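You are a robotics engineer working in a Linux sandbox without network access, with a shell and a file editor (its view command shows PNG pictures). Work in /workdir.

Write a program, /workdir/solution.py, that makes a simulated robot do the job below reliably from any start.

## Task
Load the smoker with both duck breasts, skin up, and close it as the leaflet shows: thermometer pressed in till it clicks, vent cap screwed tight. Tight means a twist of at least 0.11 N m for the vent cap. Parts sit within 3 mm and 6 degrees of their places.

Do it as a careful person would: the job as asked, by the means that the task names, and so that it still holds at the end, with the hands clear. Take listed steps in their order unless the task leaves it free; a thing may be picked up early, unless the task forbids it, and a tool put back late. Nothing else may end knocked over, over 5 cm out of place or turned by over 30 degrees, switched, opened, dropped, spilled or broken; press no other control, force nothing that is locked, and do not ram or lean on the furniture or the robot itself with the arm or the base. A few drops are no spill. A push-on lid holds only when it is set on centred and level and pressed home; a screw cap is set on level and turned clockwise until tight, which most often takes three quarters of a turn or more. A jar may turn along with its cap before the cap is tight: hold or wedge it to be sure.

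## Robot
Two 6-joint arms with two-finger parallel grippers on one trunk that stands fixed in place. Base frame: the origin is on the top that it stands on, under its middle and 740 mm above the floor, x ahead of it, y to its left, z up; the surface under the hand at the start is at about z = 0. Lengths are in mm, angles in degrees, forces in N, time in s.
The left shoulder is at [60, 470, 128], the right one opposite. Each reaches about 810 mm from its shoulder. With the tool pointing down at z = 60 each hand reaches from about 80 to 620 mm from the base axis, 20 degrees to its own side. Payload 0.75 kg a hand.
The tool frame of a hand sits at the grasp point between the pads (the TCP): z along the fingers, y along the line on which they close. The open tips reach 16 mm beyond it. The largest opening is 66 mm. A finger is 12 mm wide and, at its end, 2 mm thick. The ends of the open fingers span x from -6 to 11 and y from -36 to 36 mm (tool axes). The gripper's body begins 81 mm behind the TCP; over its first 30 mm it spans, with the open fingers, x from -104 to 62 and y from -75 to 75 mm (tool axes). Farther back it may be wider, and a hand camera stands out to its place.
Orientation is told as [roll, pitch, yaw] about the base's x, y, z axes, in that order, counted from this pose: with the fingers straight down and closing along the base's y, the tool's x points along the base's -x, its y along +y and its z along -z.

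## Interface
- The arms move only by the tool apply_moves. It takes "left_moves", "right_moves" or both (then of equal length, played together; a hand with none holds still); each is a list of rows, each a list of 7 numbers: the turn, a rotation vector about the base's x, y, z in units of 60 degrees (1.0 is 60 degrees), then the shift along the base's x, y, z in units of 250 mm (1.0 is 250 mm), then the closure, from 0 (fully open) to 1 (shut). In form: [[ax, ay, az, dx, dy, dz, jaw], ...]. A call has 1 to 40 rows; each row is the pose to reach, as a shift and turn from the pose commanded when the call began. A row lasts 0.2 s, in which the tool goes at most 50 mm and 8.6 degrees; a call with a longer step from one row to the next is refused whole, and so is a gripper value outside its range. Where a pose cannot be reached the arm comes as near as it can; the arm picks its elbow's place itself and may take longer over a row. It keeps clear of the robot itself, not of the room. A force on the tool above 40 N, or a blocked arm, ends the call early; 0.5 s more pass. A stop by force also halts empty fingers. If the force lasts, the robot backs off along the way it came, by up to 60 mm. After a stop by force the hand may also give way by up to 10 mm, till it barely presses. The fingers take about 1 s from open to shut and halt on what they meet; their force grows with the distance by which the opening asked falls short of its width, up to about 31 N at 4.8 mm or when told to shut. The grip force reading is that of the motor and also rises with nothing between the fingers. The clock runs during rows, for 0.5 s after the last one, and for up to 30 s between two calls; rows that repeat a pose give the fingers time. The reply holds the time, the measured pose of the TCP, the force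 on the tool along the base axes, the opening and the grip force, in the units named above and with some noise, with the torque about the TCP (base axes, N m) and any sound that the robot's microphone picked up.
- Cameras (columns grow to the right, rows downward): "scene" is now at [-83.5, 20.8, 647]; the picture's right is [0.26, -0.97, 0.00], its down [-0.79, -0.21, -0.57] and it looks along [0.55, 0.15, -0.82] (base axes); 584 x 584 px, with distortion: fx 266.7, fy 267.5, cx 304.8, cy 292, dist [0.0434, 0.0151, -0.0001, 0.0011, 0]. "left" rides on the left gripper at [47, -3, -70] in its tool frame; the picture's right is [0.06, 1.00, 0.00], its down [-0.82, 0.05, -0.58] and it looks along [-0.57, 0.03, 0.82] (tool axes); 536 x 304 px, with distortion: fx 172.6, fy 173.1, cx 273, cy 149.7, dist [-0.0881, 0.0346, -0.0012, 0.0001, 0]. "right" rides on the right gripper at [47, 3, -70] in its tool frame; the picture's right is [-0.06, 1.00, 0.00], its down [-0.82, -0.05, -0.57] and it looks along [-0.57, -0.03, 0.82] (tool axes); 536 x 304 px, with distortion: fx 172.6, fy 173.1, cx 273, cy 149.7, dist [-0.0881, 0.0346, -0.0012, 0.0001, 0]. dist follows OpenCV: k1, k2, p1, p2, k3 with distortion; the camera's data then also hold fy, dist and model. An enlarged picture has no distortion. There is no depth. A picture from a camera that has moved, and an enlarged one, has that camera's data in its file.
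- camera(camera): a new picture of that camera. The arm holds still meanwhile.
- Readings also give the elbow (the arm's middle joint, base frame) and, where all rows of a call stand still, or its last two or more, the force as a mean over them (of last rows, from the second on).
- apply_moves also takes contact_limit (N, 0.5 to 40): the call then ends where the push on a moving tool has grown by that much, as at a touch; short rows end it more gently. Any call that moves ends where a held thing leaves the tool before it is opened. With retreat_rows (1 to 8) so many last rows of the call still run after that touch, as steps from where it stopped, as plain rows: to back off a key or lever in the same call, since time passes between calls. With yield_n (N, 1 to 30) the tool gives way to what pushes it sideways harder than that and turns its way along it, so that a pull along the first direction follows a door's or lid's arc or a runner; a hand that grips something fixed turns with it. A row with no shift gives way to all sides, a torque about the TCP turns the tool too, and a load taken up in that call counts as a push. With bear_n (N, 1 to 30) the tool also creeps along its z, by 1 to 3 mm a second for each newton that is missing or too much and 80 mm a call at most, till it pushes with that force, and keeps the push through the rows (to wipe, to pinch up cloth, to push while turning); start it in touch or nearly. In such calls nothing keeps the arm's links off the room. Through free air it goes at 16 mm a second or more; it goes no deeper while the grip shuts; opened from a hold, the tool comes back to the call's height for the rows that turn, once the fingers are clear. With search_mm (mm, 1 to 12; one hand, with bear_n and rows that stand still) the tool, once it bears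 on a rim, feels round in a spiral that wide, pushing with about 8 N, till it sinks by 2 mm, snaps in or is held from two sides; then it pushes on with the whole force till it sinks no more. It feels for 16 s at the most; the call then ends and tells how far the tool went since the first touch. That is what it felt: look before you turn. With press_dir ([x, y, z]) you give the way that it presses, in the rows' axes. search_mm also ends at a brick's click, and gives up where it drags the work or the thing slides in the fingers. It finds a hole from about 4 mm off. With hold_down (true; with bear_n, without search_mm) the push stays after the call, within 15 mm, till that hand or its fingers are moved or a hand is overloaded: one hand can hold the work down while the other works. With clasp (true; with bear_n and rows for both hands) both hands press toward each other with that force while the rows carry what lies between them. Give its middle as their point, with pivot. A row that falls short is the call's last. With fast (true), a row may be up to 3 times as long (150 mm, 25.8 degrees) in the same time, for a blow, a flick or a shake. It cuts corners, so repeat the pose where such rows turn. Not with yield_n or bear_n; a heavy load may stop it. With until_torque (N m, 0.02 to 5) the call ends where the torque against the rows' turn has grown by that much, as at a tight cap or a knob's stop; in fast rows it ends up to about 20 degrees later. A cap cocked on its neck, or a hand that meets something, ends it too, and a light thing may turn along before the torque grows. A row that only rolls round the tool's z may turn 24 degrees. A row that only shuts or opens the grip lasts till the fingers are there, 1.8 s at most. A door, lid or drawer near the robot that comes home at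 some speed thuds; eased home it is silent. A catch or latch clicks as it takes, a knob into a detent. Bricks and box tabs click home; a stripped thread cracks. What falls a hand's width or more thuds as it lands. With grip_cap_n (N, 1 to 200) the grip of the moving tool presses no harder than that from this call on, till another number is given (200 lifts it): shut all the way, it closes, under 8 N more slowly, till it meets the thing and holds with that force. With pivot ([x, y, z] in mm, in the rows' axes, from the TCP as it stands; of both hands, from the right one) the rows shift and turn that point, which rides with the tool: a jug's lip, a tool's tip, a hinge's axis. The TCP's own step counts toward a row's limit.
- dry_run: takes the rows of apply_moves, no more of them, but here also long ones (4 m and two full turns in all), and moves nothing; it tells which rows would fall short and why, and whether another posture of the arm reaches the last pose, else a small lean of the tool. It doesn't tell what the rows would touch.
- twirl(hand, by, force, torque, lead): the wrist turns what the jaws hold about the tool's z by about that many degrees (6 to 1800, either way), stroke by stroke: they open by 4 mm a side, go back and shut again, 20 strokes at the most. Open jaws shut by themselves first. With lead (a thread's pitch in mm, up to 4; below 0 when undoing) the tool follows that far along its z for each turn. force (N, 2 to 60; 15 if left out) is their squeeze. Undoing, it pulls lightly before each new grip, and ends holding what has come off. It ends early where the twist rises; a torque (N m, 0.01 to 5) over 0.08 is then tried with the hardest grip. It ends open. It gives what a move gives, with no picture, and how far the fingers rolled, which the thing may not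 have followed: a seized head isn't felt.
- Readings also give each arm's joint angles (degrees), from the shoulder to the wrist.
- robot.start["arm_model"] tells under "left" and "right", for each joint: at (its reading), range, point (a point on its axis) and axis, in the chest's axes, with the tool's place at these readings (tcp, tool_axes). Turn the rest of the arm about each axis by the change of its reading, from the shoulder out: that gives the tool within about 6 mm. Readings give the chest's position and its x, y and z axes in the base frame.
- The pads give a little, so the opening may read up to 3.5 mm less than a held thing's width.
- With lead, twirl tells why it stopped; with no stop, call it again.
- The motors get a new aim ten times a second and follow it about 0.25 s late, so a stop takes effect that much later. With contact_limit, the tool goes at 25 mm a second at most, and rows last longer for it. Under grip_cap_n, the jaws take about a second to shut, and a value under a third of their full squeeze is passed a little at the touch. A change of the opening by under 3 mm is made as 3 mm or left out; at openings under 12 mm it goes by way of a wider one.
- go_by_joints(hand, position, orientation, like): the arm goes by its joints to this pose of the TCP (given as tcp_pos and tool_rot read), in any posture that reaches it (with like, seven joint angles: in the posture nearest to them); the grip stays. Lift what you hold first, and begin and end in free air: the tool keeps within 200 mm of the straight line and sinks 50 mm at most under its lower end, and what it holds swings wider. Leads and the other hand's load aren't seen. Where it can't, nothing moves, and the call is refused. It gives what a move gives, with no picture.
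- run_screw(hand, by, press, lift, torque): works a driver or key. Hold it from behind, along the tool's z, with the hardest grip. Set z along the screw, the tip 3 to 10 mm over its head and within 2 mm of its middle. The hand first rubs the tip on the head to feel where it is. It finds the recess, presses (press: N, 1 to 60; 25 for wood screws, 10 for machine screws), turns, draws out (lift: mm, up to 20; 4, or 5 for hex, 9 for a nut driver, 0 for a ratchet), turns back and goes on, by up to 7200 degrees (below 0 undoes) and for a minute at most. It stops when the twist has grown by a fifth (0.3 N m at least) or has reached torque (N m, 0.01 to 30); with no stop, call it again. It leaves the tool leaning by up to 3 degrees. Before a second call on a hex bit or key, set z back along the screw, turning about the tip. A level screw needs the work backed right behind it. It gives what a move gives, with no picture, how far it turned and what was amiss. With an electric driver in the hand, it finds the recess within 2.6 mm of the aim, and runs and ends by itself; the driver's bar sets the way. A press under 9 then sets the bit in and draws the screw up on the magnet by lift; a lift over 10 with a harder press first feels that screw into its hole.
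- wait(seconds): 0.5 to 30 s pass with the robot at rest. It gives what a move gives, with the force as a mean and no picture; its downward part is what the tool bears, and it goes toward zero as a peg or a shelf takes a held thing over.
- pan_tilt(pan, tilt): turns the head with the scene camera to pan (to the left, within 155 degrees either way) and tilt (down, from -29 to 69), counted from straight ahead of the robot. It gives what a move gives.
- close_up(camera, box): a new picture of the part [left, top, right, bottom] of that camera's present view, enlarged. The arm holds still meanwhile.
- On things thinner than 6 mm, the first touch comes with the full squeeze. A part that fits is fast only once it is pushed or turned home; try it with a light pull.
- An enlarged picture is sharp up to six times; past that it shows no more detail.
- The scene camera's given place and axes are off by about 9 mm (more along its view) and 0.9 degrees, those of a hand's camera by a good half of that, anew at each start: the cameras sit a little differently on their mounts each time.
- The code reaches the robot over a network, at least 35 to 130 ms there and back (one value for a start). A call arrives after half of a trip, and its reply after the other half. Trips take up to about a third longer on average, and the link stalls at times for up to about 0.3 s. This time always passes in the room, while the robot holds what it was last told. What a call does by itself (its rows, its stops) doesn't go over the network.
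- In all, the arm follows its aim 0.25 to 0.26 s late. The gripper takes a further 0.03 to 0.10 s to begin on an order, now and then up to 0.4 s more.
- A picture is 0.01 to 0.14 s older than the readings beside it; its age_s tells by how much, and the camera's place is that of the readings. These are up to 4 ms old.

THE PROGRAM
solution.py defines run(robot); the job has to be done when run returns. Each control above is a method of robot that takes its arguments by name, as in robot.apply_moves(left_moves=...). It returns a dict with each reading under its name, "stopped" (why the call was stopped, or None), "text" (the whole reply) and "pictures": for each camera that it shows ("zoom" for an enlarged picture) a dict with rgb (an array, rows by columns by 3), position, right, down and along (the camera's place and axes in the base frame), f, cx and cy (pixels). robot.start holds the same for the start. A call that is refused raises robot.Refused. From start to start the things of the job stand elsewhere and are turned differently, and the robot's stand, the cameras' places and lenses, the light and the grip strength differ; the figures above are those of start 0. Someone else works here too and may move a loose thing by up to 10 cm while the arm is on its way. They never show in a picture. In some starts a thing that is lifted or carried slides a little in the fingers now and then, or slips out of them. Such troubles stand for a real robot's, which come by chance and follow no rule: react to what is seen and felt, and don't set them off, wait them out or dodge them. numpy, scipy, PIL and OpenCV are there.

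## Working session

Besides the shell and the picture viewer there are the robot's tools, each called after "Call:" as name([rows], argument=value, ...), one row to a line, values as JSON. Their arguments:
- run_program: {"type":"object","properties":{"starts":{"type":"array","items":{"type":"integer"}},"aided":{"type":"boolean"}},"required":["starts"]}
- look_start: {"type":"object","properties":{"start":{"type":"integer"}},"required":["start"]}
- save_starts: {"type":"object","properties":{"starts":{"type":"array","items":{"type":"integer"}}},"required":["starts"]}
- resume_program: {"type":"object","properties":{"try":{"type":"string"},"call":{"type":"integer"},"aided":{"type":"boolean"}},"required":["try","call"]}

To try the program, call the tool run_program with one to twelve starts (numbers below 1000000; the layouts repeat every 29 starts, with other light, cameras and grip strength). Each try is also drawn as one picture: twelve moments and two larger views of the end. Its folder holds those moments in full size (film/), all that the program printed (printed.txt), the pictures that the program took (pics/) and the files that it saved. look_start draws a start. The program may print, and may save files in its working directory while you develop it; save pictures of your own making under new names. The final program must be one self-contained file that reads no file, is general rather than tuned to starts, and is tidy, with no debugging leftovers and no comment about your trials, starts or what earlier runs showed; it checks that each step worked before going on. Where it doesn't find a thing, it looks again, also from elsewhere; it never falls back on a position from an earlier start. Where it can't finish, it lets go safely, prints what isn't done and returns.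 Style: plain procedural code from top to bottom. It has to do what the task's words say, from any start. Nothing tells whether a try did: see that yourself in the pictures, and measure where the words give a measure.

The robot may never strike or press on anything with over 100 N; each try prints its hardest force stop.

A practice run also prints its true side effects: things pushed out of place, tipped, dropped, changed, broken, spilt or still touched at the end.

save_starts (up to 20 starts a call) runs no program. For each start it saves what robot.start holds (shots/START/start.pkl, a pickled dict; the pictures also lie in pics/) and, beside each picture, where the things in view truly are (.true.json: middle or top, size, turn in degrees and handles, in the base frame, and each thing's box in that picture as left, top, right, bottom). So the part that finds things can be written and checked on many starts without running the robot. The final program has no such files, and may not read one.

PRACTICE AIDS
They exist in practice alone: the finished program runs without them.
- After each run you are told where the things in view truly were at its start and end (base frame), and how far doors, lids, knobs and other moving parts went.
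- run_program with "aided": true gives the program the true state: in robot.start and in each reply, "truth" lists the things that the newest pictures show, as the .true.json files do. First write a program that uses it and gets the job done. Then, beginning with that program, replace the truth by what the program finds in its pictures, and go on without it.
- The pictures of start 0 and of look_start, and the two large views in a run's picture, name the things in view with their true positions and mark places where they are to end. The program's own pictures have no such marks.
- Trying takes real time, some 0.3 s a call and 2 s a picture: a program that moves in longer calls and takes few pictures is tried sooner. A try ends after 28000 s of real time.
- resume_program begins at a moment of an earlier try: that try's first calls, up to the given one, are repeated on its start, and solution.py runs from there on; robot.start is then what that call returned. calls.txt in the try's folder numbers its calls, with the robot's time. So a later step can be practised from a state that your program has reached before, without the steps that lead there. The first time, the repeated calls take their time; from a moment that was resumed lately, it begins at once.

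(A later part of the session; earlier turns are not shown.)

View /workdir/view/a.png

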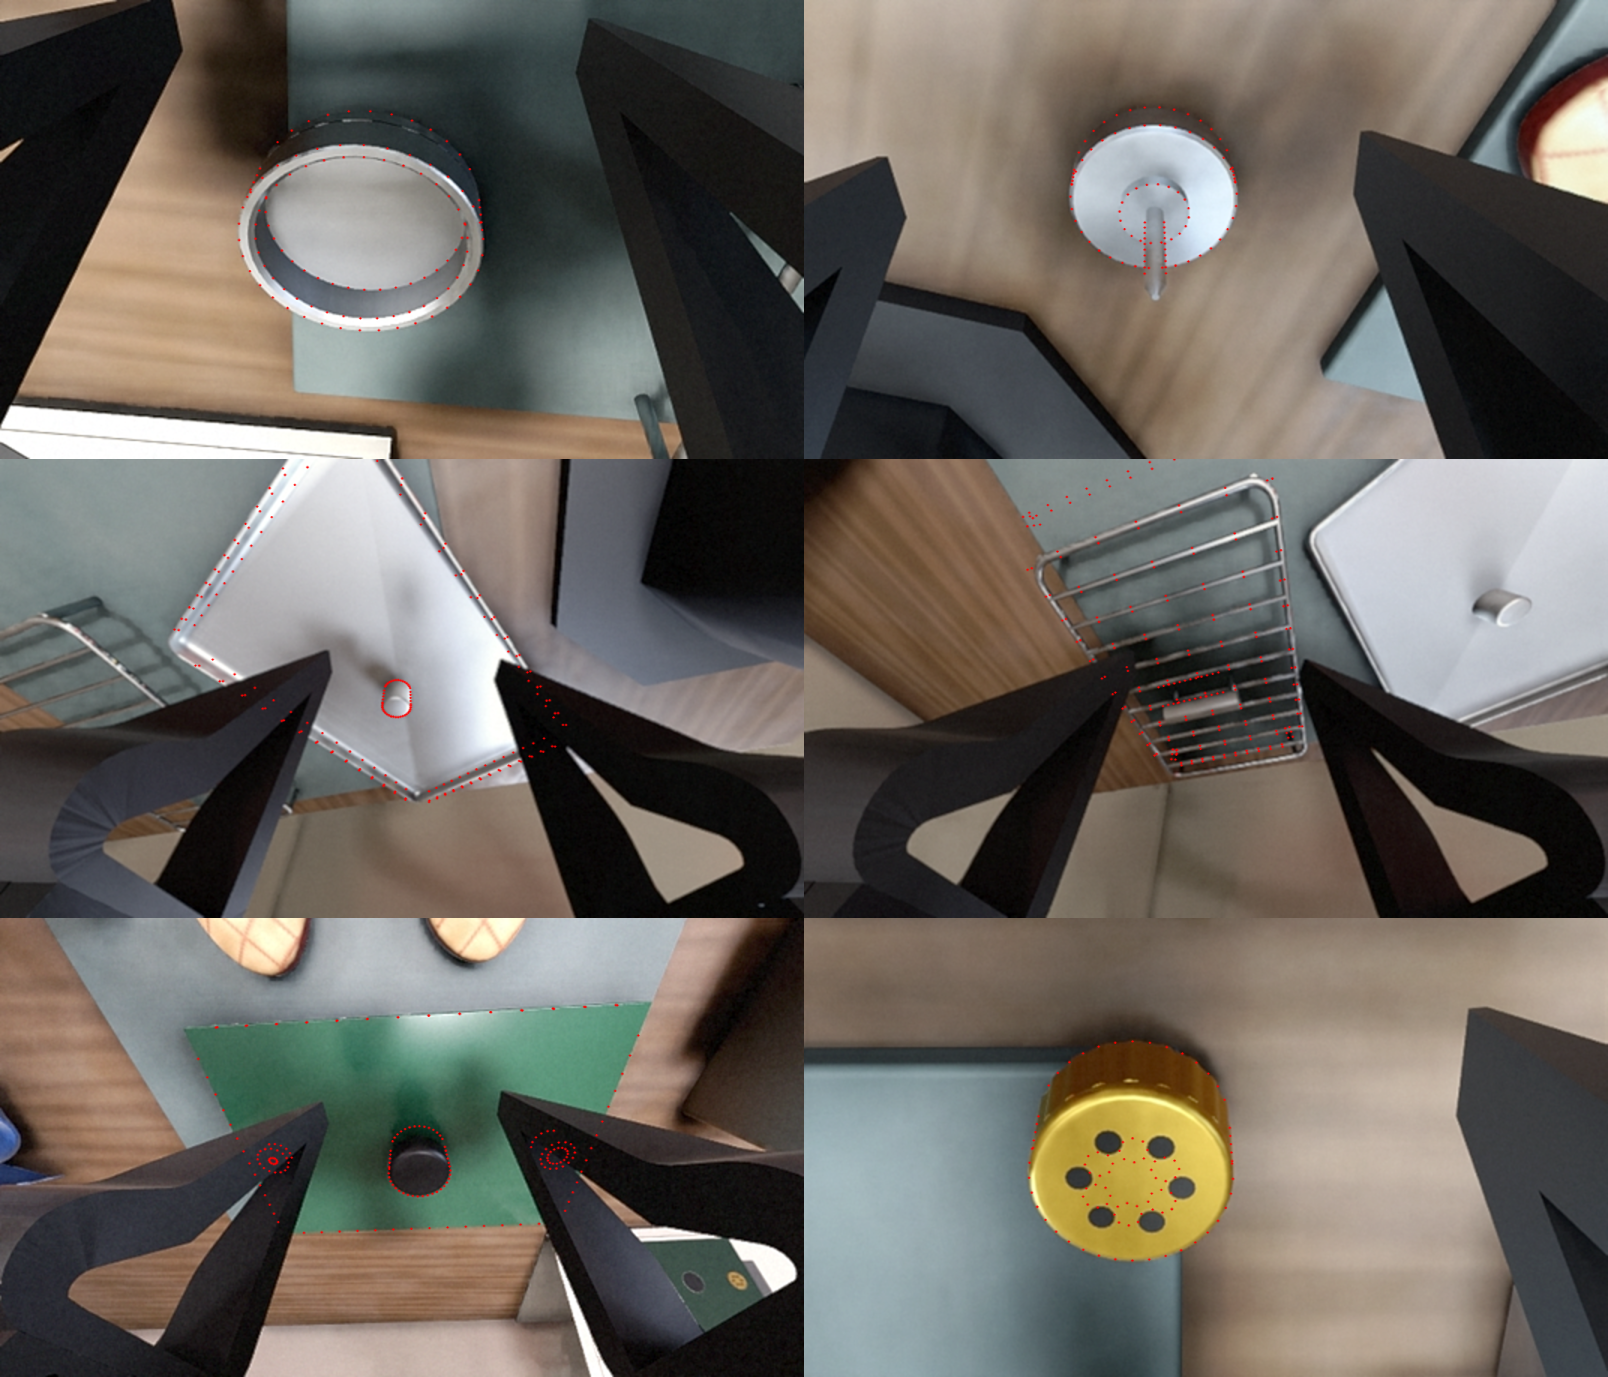

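```bash
cd /workdir; ls; ls dev runs; wc -l dev/*.py
```

```text
dev
pics
runs
shots
solution.py
start0
view
dev:
__pycache__
armerr.pkl
base0.py
fit0.py
m_arm.py
m_fing.py
m_pan.py
m_pan2.py
m_pan3.py
m_parts.py
mont.py

runs:
002_start1
004_start0
005_start0
006_start1
006_start18
007_start16
007_start18
007_start21
008_start29
008_start31
008_start33
008_start34
008_start35
008_start36
008_start39
008_start43
008_start44
008_start46
008_start54
008_start55
   68 dev/base0.py
   79 dev/fit0.py
   25 dev/m_arm.py
   43 dev/m_fing.py
   30 dev/m_pan.py
   37 dev/m_pan2.py
   58 dev/m_pan3.py
   86 dev/m_parts.py
   22 dev/mont.py
  448 total
```

```bash
cd /workdir; cat dev/base0.py; cat dev/fit0.py; cat dev/mont.py
```

```text
import numpy as np, cv2, time, pickle
from scipy.spatial.transform import Rotation as Rot
R0=np.diag([-1.,1.,-1.])
S={}
def rv(v): return Rot.from_rotvec(v,degrees=True).as_matrix()
def vec(R): return Rot.from_matrix(R).as_rotvec(degrees=True)
def pose(R=np.eye(3),p=(0,0,0)):
    T=np.eye(4); T[:3,:3]=R; T[:3,3]=p; return T
inv=np.linalg.inv
def Rz(a): return rv([0,0,a])
def Ry(a): return rv([0,a,0])
def Rx(a): return rv([a,0,0])
L1,L2,L3=305.9,300.,199.8
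def sh(hand): return np.array([60,470 if hand=='left' else -470,128.])
def fk(hand,q):
    A=Rz(q[0]); p=sh(hand)+A@Ry(q[1]+11.3)@[0,0,L1]
    F=A@Ry(q[1]+q[2]); R=F@Rz(q[3])@Ry(q[4])@Rz(q[5])
    return pose(R,p+F[:,2]*L2+R[:,2]*L3)
def ik(hand,T):
    w=T[:3,3]-L3*T[:3,2]-sh(hand); r=np.hypot(w[0],w[1]); D=min(np.linalg.norm(w),L1+L2-1e-3)
    q0=np.degrees(np.arctan2(w[1],w[0]))
    a=np.degrees(np.arctan2(r,w[2])-np.arccos((L1**2+D**2-L2**2)/(2*L1*D)))
    f=a+180-np.degrees(np.arccos((L1**2+L2**2-D**2)/(2*L1*L2)))
    M=(Rz(q0)@Ry(f)).T@T[:3,:3]
    return np.array([q0,a-11.3,f-a+11.3,*np.degrees([np.arctan2(M[1,2],M[0,2]),np.arccos(M[2,2]),np.arctan2(M[2,1],-M[2,0])])])
def read(hand):
    r=S['r']; return pose(Rot.from_euler('xyz',r[hand+'_tool_rot'],degrees=True).as_matrix()@R0,r[hand+'_tcp_pos'])
def init(robot):
    S['robot']=robot; S['r']=robot.start; S['cmd']={h:read(h) for h in('left','right')}; S['jaw']={'left':0,'right':0}; S['log']=[]
    S['truth']=robot.start.get('truth')
def send(hand,Ts,**k):
    C=S['cmd'][hand]
    rows=[[*(vec(T[:3,:3]@C[:3,:3].T)/60),*((T[:3,3]-C[:3,3])/250),S['jaw'][hand]] for T in Ts]
    r=S['robot'].apply_moves(**{hand+'_moves':[[float(x) for x in row] for row in rows]},**k)
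    S['r']=r; S['cmd'][hand]=Ts[-1] if not r['stopped'] else read(hand)
    if r['stopped']: print('stopped',r['stopped'])
    return r
def go(hand,T,hold=0,**k):
    q0=ik(hand,S['cmd'][hand]); q1=ik(hand,T)
    n=1
    while True:
        Ts=[S['cmd'][hand]]+[fk(hand,q0+(q1-q0)*i/n) for i in range(1,n+1)]
        if all(np.linalg.norm(a[:3,3]-b[:3,3])<45 and np.linalg.norm(vec(a[:3,:3].T@b[:3,:3]))<8 for a,b in zip(Ts,Ts[1:])): break
        n+=1
    Ts=Ts[1:]+[Ts[-1]]*hold
    for i in range(0,len(Ts),16): r=send(hand,Ts[i:i+16],**k)
    return r
def down(x,y,z,yaw=0,tilt=0): return pose(Rz(yaw)@Ry(-tilt)@R0,(x,y,z))
def jaw(hand,v,**k):
    S['jaw'][hand]=v; return send(hand,[S['cmd'][hand]]*2,**k)
def shot(cam,box=None,tag=''):
    box=box or ([0,0,536,304] if cam!='scene' else [0,0,584,584])
    r=S['robot'].close_up(camera=cam,box=[int(b) for b in box]); p=dict(r['pictures']['zoom'])
    p.update(tag=tag,cam=cam,box=box,truth=r.get('truth'),r={k:v for k,v in S['r'].items() if k not in('pictures','truth','text','arm_model')})
    if cam!='scene': p['cmd']=S['cmd'][cam]
    S['log'].append({k:v for k,v in p.items() if k!='rgb'}); return p
def dump(): pickle.dump(S['log'],open('log.pkl','wb'))
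def thing(name,i=0): return [t for t in S['truth'] if t['name']==name][i]
def zoom(cam,X,half,tag=''):
    """close-up round world point X, half size in mm"""
    p0=S['robot'].start['pictures'][cam]
    C=pose(np.array([p0['right'],p0['down'],p0['along']]).T,p0['position'])
    if cam!='scene':
        r=S['robot'].start; T0=pose(Rot.from_euler('xyz',r[cam+'_tool_rot'],degrees=True).as_matrix()@R0,r[cam+'_tcp_pos'])
        C=read(cam)@inv(T0)@C
    x=(inv(C)@[*X,1])[:3]; u=x[:2]/x[2]*p0['f']+[p0['cx'],p0['cy']]; h=half/x[2]*p0['f']
    H,W=p0['rgb'].shape[:2]
    return shot(cam,[max(0,u[0]-h),max(0,u[1]-h),min(W,u[0]+h),min(H,u[1]+h)],tag)
from base0 import *
def campose(p): return pose(np.array([p['right'],p['down'],p['along']]).T,p['position'])
def orth(T):
    u,_,v=np.linalg.svd(T[:3,:3]); return pose(u@v,T[:3,3])
def app(T,X): return X@T[:3,:3].T+T[:3,3]
def proj(p,X):
    z=np.maximum(X[...,2],1)
    return np.stack([X[...,0]/z*p['f']+p['cx'],X[...,1]/z*p['f']+p['cy']],-1)
def nudge(d): return pose(rv(d[3:]),d[:3])
def grads(p):
    if 'g' not in p:
        im=cv2.GaussianBlur(np.log(p['rgb'].astype(np.float32)+20),(0,0),0.9)
        p['g']=(cv2.Sobel(im,-1,1,0,scale=1/8),cv2.Sobel(im,-1,0,1,scale=1/8))
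    return p['g']
def peaks(p,uv,n,R,K=8,s0=0.015):
    ks=np.arange(-R-1,R+2,dtype=np.float32); t=n[:,::-1]*[1,-1]
    gx=gy=0
    for a in(-2,0,2):
        m=((uv+a*t)[:,None]+ks[None,:,None]*n[:,None]).astype(np.float32)
        G=grads(p); gx=gx+cv2.remap(G[0],m,None,cv2.INTER_LINEAR)/3; gy=gy+cv2.remap(G[1],m,None,cv2.INTER_LINEAR)/3
    gn=np.linalg.norm(gx*n[:,0,None,None]+gy*n[:,1,None,None],axis=2)/1.73
    gt=np.linalg.norm(gx*t[:,0,None,None]+gy*t[:,1,None,None],axis=2)/1.73
    a,b,c=gn[:,:-2],gn[:,1:-1],gn[:,2:]
    s=np.where((b>a)&(b>=c),np.maximum(b-2*gt[:,1:-1],0),0)
    off=ks[1:-1]+np.clip(0.5*(a-c)/np.minimum(a-2*b+c,-1e-9),-.5,.5)
    i=np.argsort(-s,1)[:,:K]; s=np.take_along_axis(s,i,1)
    return np.take_along_axis(off,i,1), s*s/(s*s+s0*s0)
def seg(a,b,step=6):
    a,b=np.array(a,float),np.array(b,float); L=np.linalg.norm(b-a); n=max(1,int(L/step))
    t=(np.arange(n)+.5)/n
    return np.hstack([a+t[:,None]*(b-a),np.tile((b-a)/L,(n,1))])
def circ(r,z,c=(0,0),n=36):
    a=(np.arange(n)+.5)*2*np.pi/n
    return np.stack([c[0]+r*np.cos(a),c[1]+r*np.sin(a),0*a+z,-np.sin(a),np.cos(a),0*a],1)
def hyps(J,off,w,sig,H=1500,rng=np.random.default_rng(0)):
    N,d=J.shape; m=np.zeros((H,d)); C=np.tile(np.eye(d),(H,1,1)); ar=np.arange(H)
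    pr=w.max(1)+1e-6; pr/=pr.sum()
    for step in range(d+4):
        i=rng.choice(N,H,p=pr); j=J[i]; Cj=np.einsum('hab,hb->ha',C,j); var=(Cj*j).sum(1)+sig**2
        e=off[i]-(j*m).sum(1)[:,None]
        l=np.log(w[i]+1e-9)-.5*e*e/var[:,None]+rng.gumbel(size=e.shape)
        k=l.argmax(1); e=e[ar,k]; ok=(l[ar,k]>-3.5)/var
        m+=Cj*(e*ok)[:,None]; C-=Cj[:,:,None]*Cj[:,None,:]*ok[:,None,None]
    return m
def polish(J,off,w,sig,m,m0=0,it=6):
    for _ in range(it):
        e=off-(J@m)[:,None]; l=w*np.exp(-.5*e*e/sig**2); k=l.argmax(1); ar=np.arange(len(J)); W=l[ar,k]
        A=J.T@(J*W[:,None])/sig**2/4+np.eye(len(m))
        m=m+np.linalg.solve(A,J.T@(W*e[ar,k])/sig**2/4-(m+m0))
    return m,W.sum()-2*((m+m0)**2).sum(),W,A
def fit(obs,d,rounds=((1,2.0),(0,1.5),(0,1.0),(0,0.8)),x=None):
    """obs(x, keep) -> list of (pic, edges in camera frame Nx6, visible)"""
    x=np.zeros(d) if x is None else x.copy()
    for wide,sig in rounds:
        base=obs(x); st=[obs(x+0.01*e) for e in np.eye(d)]
        Js,Os,Ws=[],[],[]
        for k,(p,E,vis) in enumerate(base):
            uv=proj(p,E[:,:3]); t=proj(p,E[:,:3]+0.5*E[:,3:])-uv; t/=np.linalg.norm(t,axis=1)[:,None]+1e-9; n=t[:,::-1]*[-1,1]
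            h,w=p['rgb'].shape[:2]
            ok=vis&(E[:,2]>20)&(uv[:,0]>3)&(uv[:,0]<w-4)&(uv[:,1]>3)&(uv[:,1]<h-4)
            if 'mask' in p: ok[ok]=p['mask'][uv[ok,1].astype(int),uv[ok,0].astype(int)]==0
            if not ok.any(): continue
            J=np.stack([((proj(p,s[k][1][:,:3])-uv)*n).sum(1)/0.01 for s in st],1)[ok]
            R=int(min(60,2.5*np.linalg.norm(J,axis=1).mean()+4)) if wide else 6
            o,w=peaks(p,uv[ok],n[ok],R); Js.append(J); Os.append(o); Ws.append(w)
        J,o,w=map(np.vstack,(Js,Os,Ws))
        ms=[np.zeros(d)]
        if wide:
            m=hyps(J,o,w,sig); sub=slice(None,None,max(1,len(J)//200))
            sc=(w[sub]*np.exp(-.5*(o[sub]-(m@J[sub].T)[:,:,None])**2/(1.5*sig)**2)).max(2).sum(1)
            ms+=list(m[np.argsort(-sc)[:20]])
        m,sc,W,A=max((polish(J,o,w,sig,m,x) for m in ms),key=lambda r:r[1]); x=x+m
    return x,W.mean(),np.linalg.inv(A),len(W)
def appE(T,E): return np.hstack([app(T,E[:,:3]),E[:,3:]@T[:3,:3].T])
def draw(p,E,vis,sc=2,im=None,g=0.8,col=(0,0,255)):
    if im is None: im=cv2.resize((255*(p['rgb'][:,:,::-1]/255.)**g).astype(np.uint8),None,fx=sc,fy=sc,interpolation=cv2.INTER_CUBIC)
    for u in proj(p,E[vis&(E[:,2]>5),:3]):
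        if abs(u).max()<5000: cv2.circle(im,tuple(np.round(((u+.5)*sc-.5)*8).astype(int)),8,col,-1,cv2.LINE_AA,3)
    return im
import numpy as np, cv2, pickle
def mont(ims,cols,out,scale=1):
    h=max(i.shape[0] for i in ims); w=max(i.shape[1] for i in ims)
    ims=[cv2.copyMakeBorder(i,0,h-i.shape[0],0,w-i.shape[1],cv2.BORDER_CONSTANT) for i in ims]
    while len(ims)%cols: ims.append(ims[0]*0)
    M=np.vstack([np.hstack(ims[i:i+cols]) for i in range(0,len(ims),cols)])
    if scale!=1: M=cv2.resize(M,None,fx=scale,fy=scale,interpolation=cv2.INTER_AREA if scale<1 else cv2.INTER_CUBIC)
    cv2.imwrite('/workdir/view/'+out+'.png',M)
def lab(p,t=None,g=1):
    im=p['rgb'][:,:,::-1].copy()
    if g!=1: im=(255*(im/255.)**g).astype(np.uint8)
    cv2.putText(im,str(t if t is not None else p.get('tag','')),(4,16),0,0.5,(0,255,255),1); return im
def load(r): return pickle.load(open(f'/workdir/runs/{r}/log.pkl','rb'))

import glob
def load2(r):
    L=load(r); F=sorted(glob.glob(f'/workdir/runs/{r}/pics/*_zoom.png'),key=lambda f:int(f.split('/')[-1].split('_')[0]))
    assert len(F)==len(L),(len(F),len(L))
    for p,f in zip(L,F): p['file']=f
    return L
def pic(p):
    p=dict(p); p['rgb']=cv2.imread(p['file'])[:,:,::-1].copy(); return p
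```

```bash
cd /workdir; cat dev/m_parts.py; cat dev/m_pan3.py; cat dev/m_fing.py; cat dev/m_arm.py; cat solution.py
```

```text
# measure part dimensions from several hand-camera views tied together by the arm readings
from fit0 import *
from mont import *
import sys
np.set_printoptions(precision=2,suppress=True,linewidth=180)
def rd(r,h): return pose(Rot.from_euler('xyz',r[h+'_tool_rot'],degrees=True).as_matrix()@R0,r[h+'_tcp_pos'])
def near(e,eye,c=(0,0),m=0.15):
    n=e[:,:2]-c; d=eye[:2]-e[:,:2]; return (n*d).sum(1)>m*np.linalg.norm(n,axis=1)*np.linalg.norm(d,axis=1)
def sil(r,z0,z1,eye,c=(0,0),n=5):
    d=eye[:2]-c; D=max(np.linalg.norm(d),r+1e-3); a=np.arctan2(d[1],d[0]); b=np.arccos(r/D)
    return np.vstack([seg((c[0]+r*np.cos(t),c[1]+r*np.sin(t),z0),(c[0]+r*np.cos(t),c[1]+r*np.sin(t),z1),abs(z1-z0)/(n+.5)) for t in(a-b,a+b)])
def sg(a,b,n): return seg(a,b,np.linalg.norm(np.subtract(a,b))/(n+.5))
def wire(a,b,r,eye,n):
    e=sg(a,b,n); u=np.cross(e[:,3:],eye-e[:,:3]); u/=np.linalg.norm(u,axis=1)[:,None]; return np.vstack([e+np.c_[s*r*u,0*u] for s in(-1,1)])
def pack(*a): return np.vstack([e for e,v in a]),np.concatenate([np.ones(len(e),bool)&v for e,v in a])
def cup(G,eye):
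    f=circ(G['rf'],G['zf']); b=circ(28,G['zb'])
    return pack((circ(28,15.7),True),(circ(G['ri'],G['zi']),True),(f,~near(f,eye,m=-.15)),(b,near(b,eye)),(sil(28,1,15,eye),True))
def puck(G,eye):
    t=circ(G['r'],G['h']); b=circ(G['r'],0.); return pack((t,True),(b,near(b,eye)),(sil(G['r'],1,18,eye),True))
def cap(G,eye):
    t=circ(G['r'],G['h']); b=circ(16,0.)
    return pack((t,~near(t,eye)),(b,near(b,eye)),(sil(16,1,14,eye),True),*[(circ(G['rd'],17,G['R']*np.array([np.cos(a),np.sin(a)]),8),True) for a in np.radians(np.arange(6)*60+30)])
def rect(a,b,z,m=10,n=14): return np.vstack([e for s in(-1,1) for e in(sg((-a+m,s*b,z),(a-m,s*b,z),n),sg((s*a,-b+m,z),(s*a,b-m,z),n))])
def rnear(e,eye):
    n=np.abs(e[:,[4,3]])*np.sign(e[:,:2]); return (n*(eye[:2]-e[:,:2])).sum(1)>0
def tray(G,eye):
    t=circ(G['kr'],G['kh']); b=circ(G['kr'],G['fz']); o=rect(G['a'],G['b'],G['h']); f=rect(G['a']-G['tf'],G['b']-G['tf'],G['fz']); g=rect(G['a']-G['tb'],G['b']-G['tb'],0)
    return pack((o,True),(rect(G['a']-G['t'],G['b']-G['t'],G['h']),True),(f,~rnear(f,eye)),(g,rnear(g,eye)),(t,~near(t,eye)),(b,near(b,eye)),(sil(G['kr'],3,19,eye),True))
def rack(G,eye):
    a,b,z=G['a'],G['b'],G['z']; E=[]
    for s in(-1,1):
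        E+=[wire((-a+12,s*b,z),(a-12,s*b,z),G['r'],eye,12),wire((s*a,-b+12,z),(s*a,b-12,z),G['r'],eye,10)]
        for t in(-1,1): E+=[wire((s*G['lx'],t*G['ly'],2),(s*G['lx'],t*G['ly'],z-4),2,eye,3)]
    for i in range(10): E+=[wire(((i-4.5)*G['p'],-55,G['zw']),((i-4.5)*G['p'],55,G['zw']),G['rw'],eye,5)]
    E+=[wire((0,-20,G['hz']),(0,20,G['hz']),G['hr'],eye,12)]
    return pack((np.vstack(E),True))
def lid(G,eye):
    k=circ(G['kr'],G['kh']); kb=circ(G['kr'],G['z']); n=(-G['nx'],0); g=(G['gx'],0); nb=circ(G['no'],G['z'],n,16); gb=circ(G['go'],G['z'],g,16); lo=rect(120,82.5,G['zl'])
    return pack((rect(120,82.5,G['z']),True),(lo,rnear(lo,eye)),(k,~near(k,eye)),(kb,near(kb,eye)),(sil(G['kr'],G['z']+2,G['kh']-2,eye),True),(circ(G['no'],G['nz'],n,16),True),(circ(G['ni'],G['nz'],n,16),True),(nb,near(nb,eye,n)),(circ(G['go'],G['gz'],g,16),True),(circ(G['gi'],G['gz'],g,12),True),(gb,near(gb,eye,g)))
def therm(G,eye):
    t=circ(22,49.7); b=circ(22,G['zb']); up=eye[2]>50; dn=eye[2]<G['zb']; c=circ(G['rc'],G['zc'],n=20)
    return pack((t,near(t,eye)|up),(b,near(b,eye)|dn),(circ(G['rf'],G['zf']),up),(circ(1.5,50,n=8),up),(sil(22,G['zb'],49,eye),True),(c,dn),(sil(G['rs'],6,30,eye,n=10),dn),(sg((0,0,0),(G['rs'],0,5),3),False))
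P={'steel cup':(cup,dict(ri=24.5,zi=14.,rf=24.5,zf=3.,zb=0.)),'oak chip puck':(puck,dict(r=23.5,h=18.5)),'vent cap':(cap,dict(r=15.5,h=16.,rd=2.,R=8.)),
'drip tray':(tray,dict(a=113.,b=75.5,h=9.,t=2.,tf=4.,tb=1.,fz=1.5,kr=7.,kh=20.)),'wire rack':(rack,dict(a=99.5,b=63.,z=22.,r=2.,lx=94.,ly=57.,p=18.,zw=22.,rw=1.2,hz=50.,hr=6.)),
'smoker lid':(lid,dict(z=16.,zl=13.,kr=18.,kh=37.,nx=88.,gx=98.,no=10.,ni=6.,nz=27.,go=9.,gi=3.,gz=20.)),'dial thermometer':(therm,dict(zb=39.,rf=20.,zf=50.,rc=9.,zc=34.,rs=2.5))}
name=sys.argv[1]; model,G=P[name]; views=[]
from m_pan3 import fmask
runs=sys.argv[2].split(',')
for run in runs:
    L=load(run) if run[:3]<'008' else load2(run)
    for i,p in enumerate(L):
        if p['tag']==name:
            t=[t for t in p['truth'] if t['name']==name]
            if not t or t[0]['tilt'] not in(0,180): continue
            t=t[0]; T0=pose(Rz(t['yaw'])@Rx(t['tilt']),t['centre'])@pose(p=(0,0,-t['size'][2]/2))
            ps=[L[i+1]] if L[i+1]['tag']==name+'z' else []
            if max(t['size'])>100: ps+=[p]
            if not ps: continue
            ps=[q if 'rgb' in q else pic(q) for q in ps]
            for q in ps: fmask(q)
            views.append(dict(ps=ps,T0=T0,C=orth(campose(p))))
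sc=np.array([7,7,7,2,2,2.])
def vobs(v,x,g):
    T=inv(v['C'])@v['T0']@nudge(x*sc); E,vis=model(g,inv(T)[:3,3]); return [(p,appE(T,E),vis) for p in v['ps']]
def sweep(v):
    best=None
    for dx in(-12,0,12):
        for dy in(-12,0,12):
            x,q,_,n=fit(lambda x:vobs(v,x,G),6,rounds=((1,3),(1,2),(0,1.5)),x=np.array([dx/7,dy/7,0,0,0,0]))
            if best is None or q>best[1]: best=x,q
    return best
for it in range(3):
    for v in views:
        if it==0: v['x'],v['q']=sweep(v)
        else: v['x'],v['q'],_,n=fit(lambda x:vobs(v,x,G),6,rounds=((1,2),(0,1.5),(0,1)),x=v['x'])
    qm=np.median([v['q'] for v in views]); good=[v for v in views if v['q']>qm-.08][:14]
    keys=list(G); nk=len(keys)
    def obs(x):
        g={k:G[k]+x[i]*2 for i,k in enumerate(keys)}
        return sum((vobs(v,x[nk+6*i:nk+6*i+6],g) for i,v in enumerate(good)),[])
    x,q,_,n=fit(obs,nk+6*len(good),rounds=((0,3),(0,2),(0,1.5),(0,1)),x=np.concatenate([np.zeros(nk)]+[v['x'] for v in good]))
    G.update({k:round(float(G[k]+x[i]*2),2) for i,k in enumerate(keys)})
    for i,v in enumerate(good): v['x']=x[nk+6*i:nk+6*i+6]
print(name,G,round(q,2),len(good),'meanz',np.mean([v['x'][2]*7 for v in good]).round(1))
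pickle.dump([draw(*vobs(v,v['x'],G)[-1]) for v in good],open('/tmp/'+name.split()[-1]+'.pkl','wb'))
from fit0 import *
from mont import *
np.set_printoptions(precision=1,suppress=True,linewidth=160)
G=dict(lx=101.5,lo=118.3,lz=27.6,fz=2.8,ri=28.8,rm=30.8,ro=33,rz=7.5,rc=5.,t=2.2,hz=80.,wy=80.3)
def pan(G,eye):
    E=[];V=[]
    def add(e,v=True,inside=False):
        v=np.ones(len(e),bool)&v
        if inside:
            k=(94-e[:,2])/(eye[2]-e[:,2]); q=e[:,:2]+np.minimum(k,1)[:,None]*(eye[:2]-e[:,:2]); v&=(abs(q)<[115,77]).all(1)
        E.append(e);V.append(v)
    for s in(-1,1):
        for t in(0,G['t']):
            add(seg((-110,s*(82.5-t),94),(110,s*(82.5-t),94),10)); add(seg((s*(120-t),-72,94),(s*(120-t),72,94),10))
        add(seg((s*G['lx'],-60,G['lz']),(s*G['lx'],60,G['lz'])),inside=True)
        add(seg((s*G['lo'],-60,G['lz']),(s*G['lo'],60,G['lz'])),inside=True)
        add(seg((s*G['lx'],-60,G['fz']),(s*G['lx'],60,G['fz'])),s*eye[0]<95,inside=True)
        add(seg((-90,s*G['wy'],G['fz']),(90,s*G['wy'],G['fz']),10),inside=True)
        add(seg((s*142,-24,G['hz']),(s*142,24,G['hz'])),s*eye[0]>-50)
    add(circ(G['rm'],G['rz']),inside=True); add(circ(G['ro'],G['rz']),inside=True)
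    c=circ(G['ri'],G['rc']); near=(c[:,:2]*(eye[:2]-c[:,:2])).sum(1)>0
    add(c,near,inside=True); add(circ(G['ri'],G['fz']),~near,inside=True)
    return np.vstack(E),np.concatenate(V)
def fmask(p):
    h,w=p['rgb'].shape[:2]; m=np.zeros((h,w),np.uint8)
    for poly in ([(-50,195),(205,118),(226,122),(226,150),(180,330),(-50,330)],[(590,190),(340,122),(322,125),(322,150),(370,330),(590,330)]):
        u=(np.array(poly,float)-[273,150])/166*p['f']+[p['cx'],p['cy']]
        cv2.fillPoly(m,[u.astype(np.int32)],1)
    p['mask']=m
sc=np.array([8,8,8,3,3,3.])
def vobs(v,x,g):
    T=inv(v['C']@nudge(x*sc))@v['T0']; E,vis=pan(g,inv(T)[:3,3]); return [(p,appE(T,E),vis) for p in v['ps']]
if __name__=='__main__':
  views=[]
  for run in('007_start18','007_start21','007_start16'):
    L=load(run); t=[t for t in L[20]['truth'] if t['name']=='smoker pan'][0]; T0=pose(Rz(t['yaw']),t['centre'][:2]+[0])
    for i,p in enumerate(L):
        if p['tag'][:3] in('hys','rnd'):
            ps=[p]+([L[i+1]] if L[i+1]['tag']=='ring' else [])
            for q in ps: fmask(q)
            views.append(dict(ps=ps,T0=T0,C=orth(campose(p)),run=run,tag=p['tag']))
  good=[v for v in views if len(v['ps'])==2]
  for it in range(2):
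    for v in good: v['x'],v['q'],_,n=fit(lambda x:vobs(v,x,G),6,rounds=((1,2),(1,1.5),(0,1.5),(0,1)),x=v.get('x'))
    keys=list(G); nk=len(keys)
    def obs(x):
        g={k:G[k]+x[i]*3 for i,k in enumerate(keys)}
        return sum((vobs(v,x[nk+6*i:nk+6*i+6],g) for i,v in enumerate(good)),[])
    x,q,_,n=fit(obs,nk+6*len(good),rounds=((0,2),(0,1.5),(0,1),(0,1)),x=np.concatenate([np.zeros(nk)]+[v['x'] for v in good]))
    G.update({k:round(float(G[k]+x[i]*3),2) for i,k in enumerate(keys)}); print(G,q)
    for i,v in enumerate(good): v['x']=x[nk+6*i:nk+6*i+6]
  mont([draw(*vobs(good[i],good[i]['x'],G)[1]) for i in(5,7)],2,'a',0.75)
  out=[]
  for v in views:
    x,q,cov,n=fit(lambda x:vobs(v,x,G),6,rounds=((1,2),(1,1.5),(0,1.5),(0,1)),x=v.get('x'))
    out.append(dict(run=v['run'],tag=v['tag'],C=v['C'],Ct=v['C']@nudge(x*sc),q=q,r=v['ps'][0]['r'],cmd=v['ps'][0]['cmd']))
    for p in v['ps']: p.pop('g')
  pickle.dump(out,open('armerr.pkl','wb'))
from fit0 import *
from mont import *
np.set_printoptions(precision=2,suppress=True,linewidth=180)
def rd(r,h): return pose(Rot.from_euler('xyz',r[h+'_tool_rot'],degrees=True).as_matrix()@R0,r[h+'_tcp_pos'])
G=dict(ax=7.5,ay=0.,az=16.,bx=-2.5,by=0.,bz=16.,ex=7.5,ey=1.,cx=13.,cy=14.,dx=-10.,dy=2.)
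def finger(G,w):
    E=[]
    for s in(-1,1):
        f=lambda x,y,z:(x,s*(w/2+y),z)
        E+=[seg(f(G['ax'],G['ay'],G['az']),f(G['bx'],G['by'],G['bz']),1.01*np.hypot(G['ax']-G['bx'],G['az']-G['bz'])/8.5)[1:-1]]
        for a,b in((f(G['ex'],G['ey'],G['az']),f(G['cx'],G['cy'],-10)),(f(G['bx'],G['by'],G['bz']),f(G['dx'],G['dy'],-24))):
            E+=[seg(a,b,np.linalg.norm(np.subtract(a,b))/14.5)]
    return np.vstack(E)
views=[];Ms={'left':[],'right':[]}
for s in range(29):
    d=pickle.load(open(f'../shots/{s}/start.pkl','rb'))
    for h in Ms:
        p=d['pictures'][h]; K=np.array([[p['f'],0,p['cx']],[0,p['fy'],p['cy']],[0,0,1]]); K2=np.array([[250,0,268],[0,250,120],[0,0,1.]])
        M=inv(rd(d,h))@orth(campose(p)); Ms[h].append(M)
        views.append(dict(ps=[dict(rgb=cv2.undistort(p['rgb'],K,p['dist'],None,K2),f=250,cx=268,cy=120,w=66)],h=h,tag=s))
for h in Ms: print(np.std([M[:3,3] for M in Ms[h]],0)); Ms[h]=orth(np.mean(Ms[h],0)); print(Ms[h][:3,3],vec(Ms[h][:3,:3]))
for run in('007_start18','007_start21','007_start16'):
    L=load(run)
    for h,o in(('left',0),('right',10)):
        ps=[L[o+i] for i in(1,3,5,0,4)]
        for p in ps: p['w']=p['r'][h+'_width']
        views.append(dict(ps=ps,h=h,tag=run))
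sc=np.array([3,3,3,.35,.35,.35])
def vobs(v,x,g):
    T=inv(pose(p=x[:3]*3)@Ms[v['h']]@pose(rv(x[3:]*.35))); return [(p,(E:=appE(T,finger(g,p['w']))),np.ones(len(E),bool)) for p in v['ps']]
for it in range(4):
    for v in views: v['x'],v['q'],v['cov'],n=fit(lambda x:vobs(v,x,G),6,rounds=((1,3-it*.5),(1,1.5),(0,1.5),(0,1)))
    good=views[-6:]; keys=list(G); nk=len(keys)
    def obs(x):
        g={k:G[k]+x[i]*3 for i,k in enumerate(keys)}
        return sum((vobs(v,x[nk+6*i:nk+6*i+6],g) for i,v in enumerate(good)),[])
    x,q,_,n=fit(obs,nk+6*len(good),rounds=((0,4),(0,3),(0,2),(0,1.5),(0,1),(0,1)),x=np.concatenate([np.zeros(nk)]+[v['x'] for v in good]))
    G.update({k:round(float(G[k]+x[i]*3),2) for i,k in enumerate(keys)}); print(G,q)
    for i,v in enumerate(good): v['x']=x[nk+6*i:nk+6*i+6]
X=np.array([v['x']*sc for v in views]); Q=np.array([v['q'] for v in views])
print(X[-6:],Q[-6:]); print('mean',X[:58][Q[:58]>.7].mean(0),'sd',X[:58][Q[:58]>.7].std(0),np.sort(Q)[:10])
print(np.sqrt(np.diag(views[-1]['cov']))*sc)
mont([draw(*vobs(views[i],views[i]['x'],G)[j]) for i,j in((-4,0),(-1,2))],2,'a',0.75)
from fit0 import *
from scipy.optimize import least_squares
np.set_printoptions(precision=2,suppress=True,linewidth=180)
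D=pickle.load(open('armerr.pkl','rb'))
def rd(r,h='left'): return pose(Rot.from_euler('xyz',r[h+'_tool_rot'],degrees=True).as_matrix()@R0,r[h+'_tcp_pos'])
for run in('007_start18','007_start21','007_start16'):
    V=[v for v in D if v['run']==run]
    M=orth(np.mean([inv(rd(v['r']))@v['C'] for v in V],0))
    for v in V: v['qr']=ik('left',v['C']@inv(M))
    def sag(q):
        a,f=np.radians([q[1]+11.3,q[1]+q[2]]); return np.array([0,np.sin(a),np.sin(f),0,0,0])
    def model(x,v):
        q=v['qr']+x[:6]; q[1]+=x[15]*sag(q)[1]; 
        T=fk('left',q)
        return pose(p=x[12:15])@T@M@nudge(x[6:12])
    def err(x,v):
        E=model(x,v); Tt=v['Ct']@inv(M);Te=E@inv(M); return np.r_[Tt[:3,3]-Te[:3,3],vec(Tt[:3,:3]@Te[:3,:3].T)]
    sd=np.r_[[2]*6,3,3,3,.4,.4,.4,2,2,2,1]
    x=least_squares(lambda x:np.r_[np.concatenate([err(x,v)*[1,1,1,3,3,3] for v in V]),x/sd],np.zeros(16),loss='soft_l1').x
    print(run,x); e=np.array([err(x,v) for v in V]); print('rms hys',np.sqrt((e[:48]**2).mean(0)),'rnd',np.sqrt((e[48:]**2).mean(0)))
    if run=='007_start21': print(M); print(np.c_[e[48:],[v['q'] for v in V[48:]]])
    for j in range(6):
        W=V[8*j:8*j+8]
        qt=np.array([ik('left',pose(p=-x[12:15])@v['Ct']@inv(nudge(x[6:12]))@inv(M)) for v in W]); qr=np.array([v['qr'] for v in W]); qc=np.array([ik('left',v['cmd']) for v in W])
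        d=(qt-qr)[:,j]; print(j,'true-read',d-d.mean(),'read-cmd',(qr-qc)[:,j])
import sys; sys.path.insert(0,'/workdir/dev')
from base0 import *
def ok(h,T):
    w=np.linalg.norm(T[:3,3]-L3*T[:3,2]-sh(h)); q=ik(h,T)
    return 200<w<592 and q[1]<68 and abs(q[3])<100 and 15<q[4]<122 and abs(q[5])<165 and abs(q[0])<125 and q[2]<170
def run(robot):
    init(robot)
    rng=np.random.default_rng(int(abs(robot.start['left_wrist_force'][0]*1000+robot.start['left_tcp_pos'][0]*10)))
    park=lambda h: down(260,480 if h=='left' else -480,290)
    for h in('left','right'): go(h,park(h))
    for h in('left','right'):
        for j in (0,0.6):
            r=jaw(h,j); shot(h,tag='fing'); shot(h,[170,90,375,207],'fingz')
        jaw(h,0)
    p=shot('scene',tag='wide'); S['truth']=p['truth']
    p0=robot.start['pictures']['scene']; C=pose(np.array([p0['right'],p0['down'],p0['along']]).T,p0['position'])
    X=np.array([[x,y,z,1] for x,z in((0,0),(590,70)) for y in(-600,0,740)])@inv(C).T; u=X[:,:2]/X[:,2:3]*p0['f']+[p0['cx'],p0['cy']]
    lo=np.clip(u.min(0),0,584); hi=np.clip(u.max(0),0,584); size=p0['f']*0.8; n=np.ceil((hi-lo-10)/(size-10)).astype(int)
    for y in np.linspace(lo[1],hi[1]-size,n[1]):
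        for x in np.linspace(lo[0],hi[0]-size,n[0]): shot('scene',[x,y,x+size,y+size],'tile')
    pan=np.array(thing('smoker pan')['centre']); zoom('scene',pan,165,'scenepan')
    for h in('left','right'):
        for t in S['truth']:
            n=t['name']; c=np.array(t['centre'])
            if 'towel' in n or 'leaflet' in n or 'board' in n: continue
            if n!='smoker pan' and (h=='left')!=(n in('steel cup','oak chip puck','drip tray','wire rack')): continue
            top=t['foot_top_z'][1]; near=np.hypot(*(c-pan)[:2])<235 and n!='smoker pan'
            for k in range(60):
                yaw=rng.uniform(-150,150); tilt=rng.choice([0,0,25]) if k<30 else 25
                if 'duck' in n: yaw=t['yaw']+90+180*rng.integers(-1,1)
                if 'wire' in n: yaw=t['yaw']+90+180*rng.integers(-1,1)
                G=down(c[0],c[1],top+8,yaw,tilt); Ts=[pose(p=(0,0,d))@G for d in(110,max(35,125-top) if near else max(35,(105 if tilt else 90)-top) if abs(c[1])>400 and h=='right' or c[0]<150 else 35)]
                if n=='smoker pan': Ts=[pose(p=(0,0,d))@G for d in(90,50)]
                up=Ts[0].copy(); up[2,3]=max(up[2,3],185)
                if all(ok(h,T) for T in Ts+[up]): break
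            else: continue
            go(h,up)
            for T in Ts:
                go(h,T,hold=1); shot(h,tag=n)
                if max(t['size'])<130: zoom(h,c,max(t['size'])*0.6+25,n+'z')
            go(h,up)
        go(h,park(h))
    dump()
```

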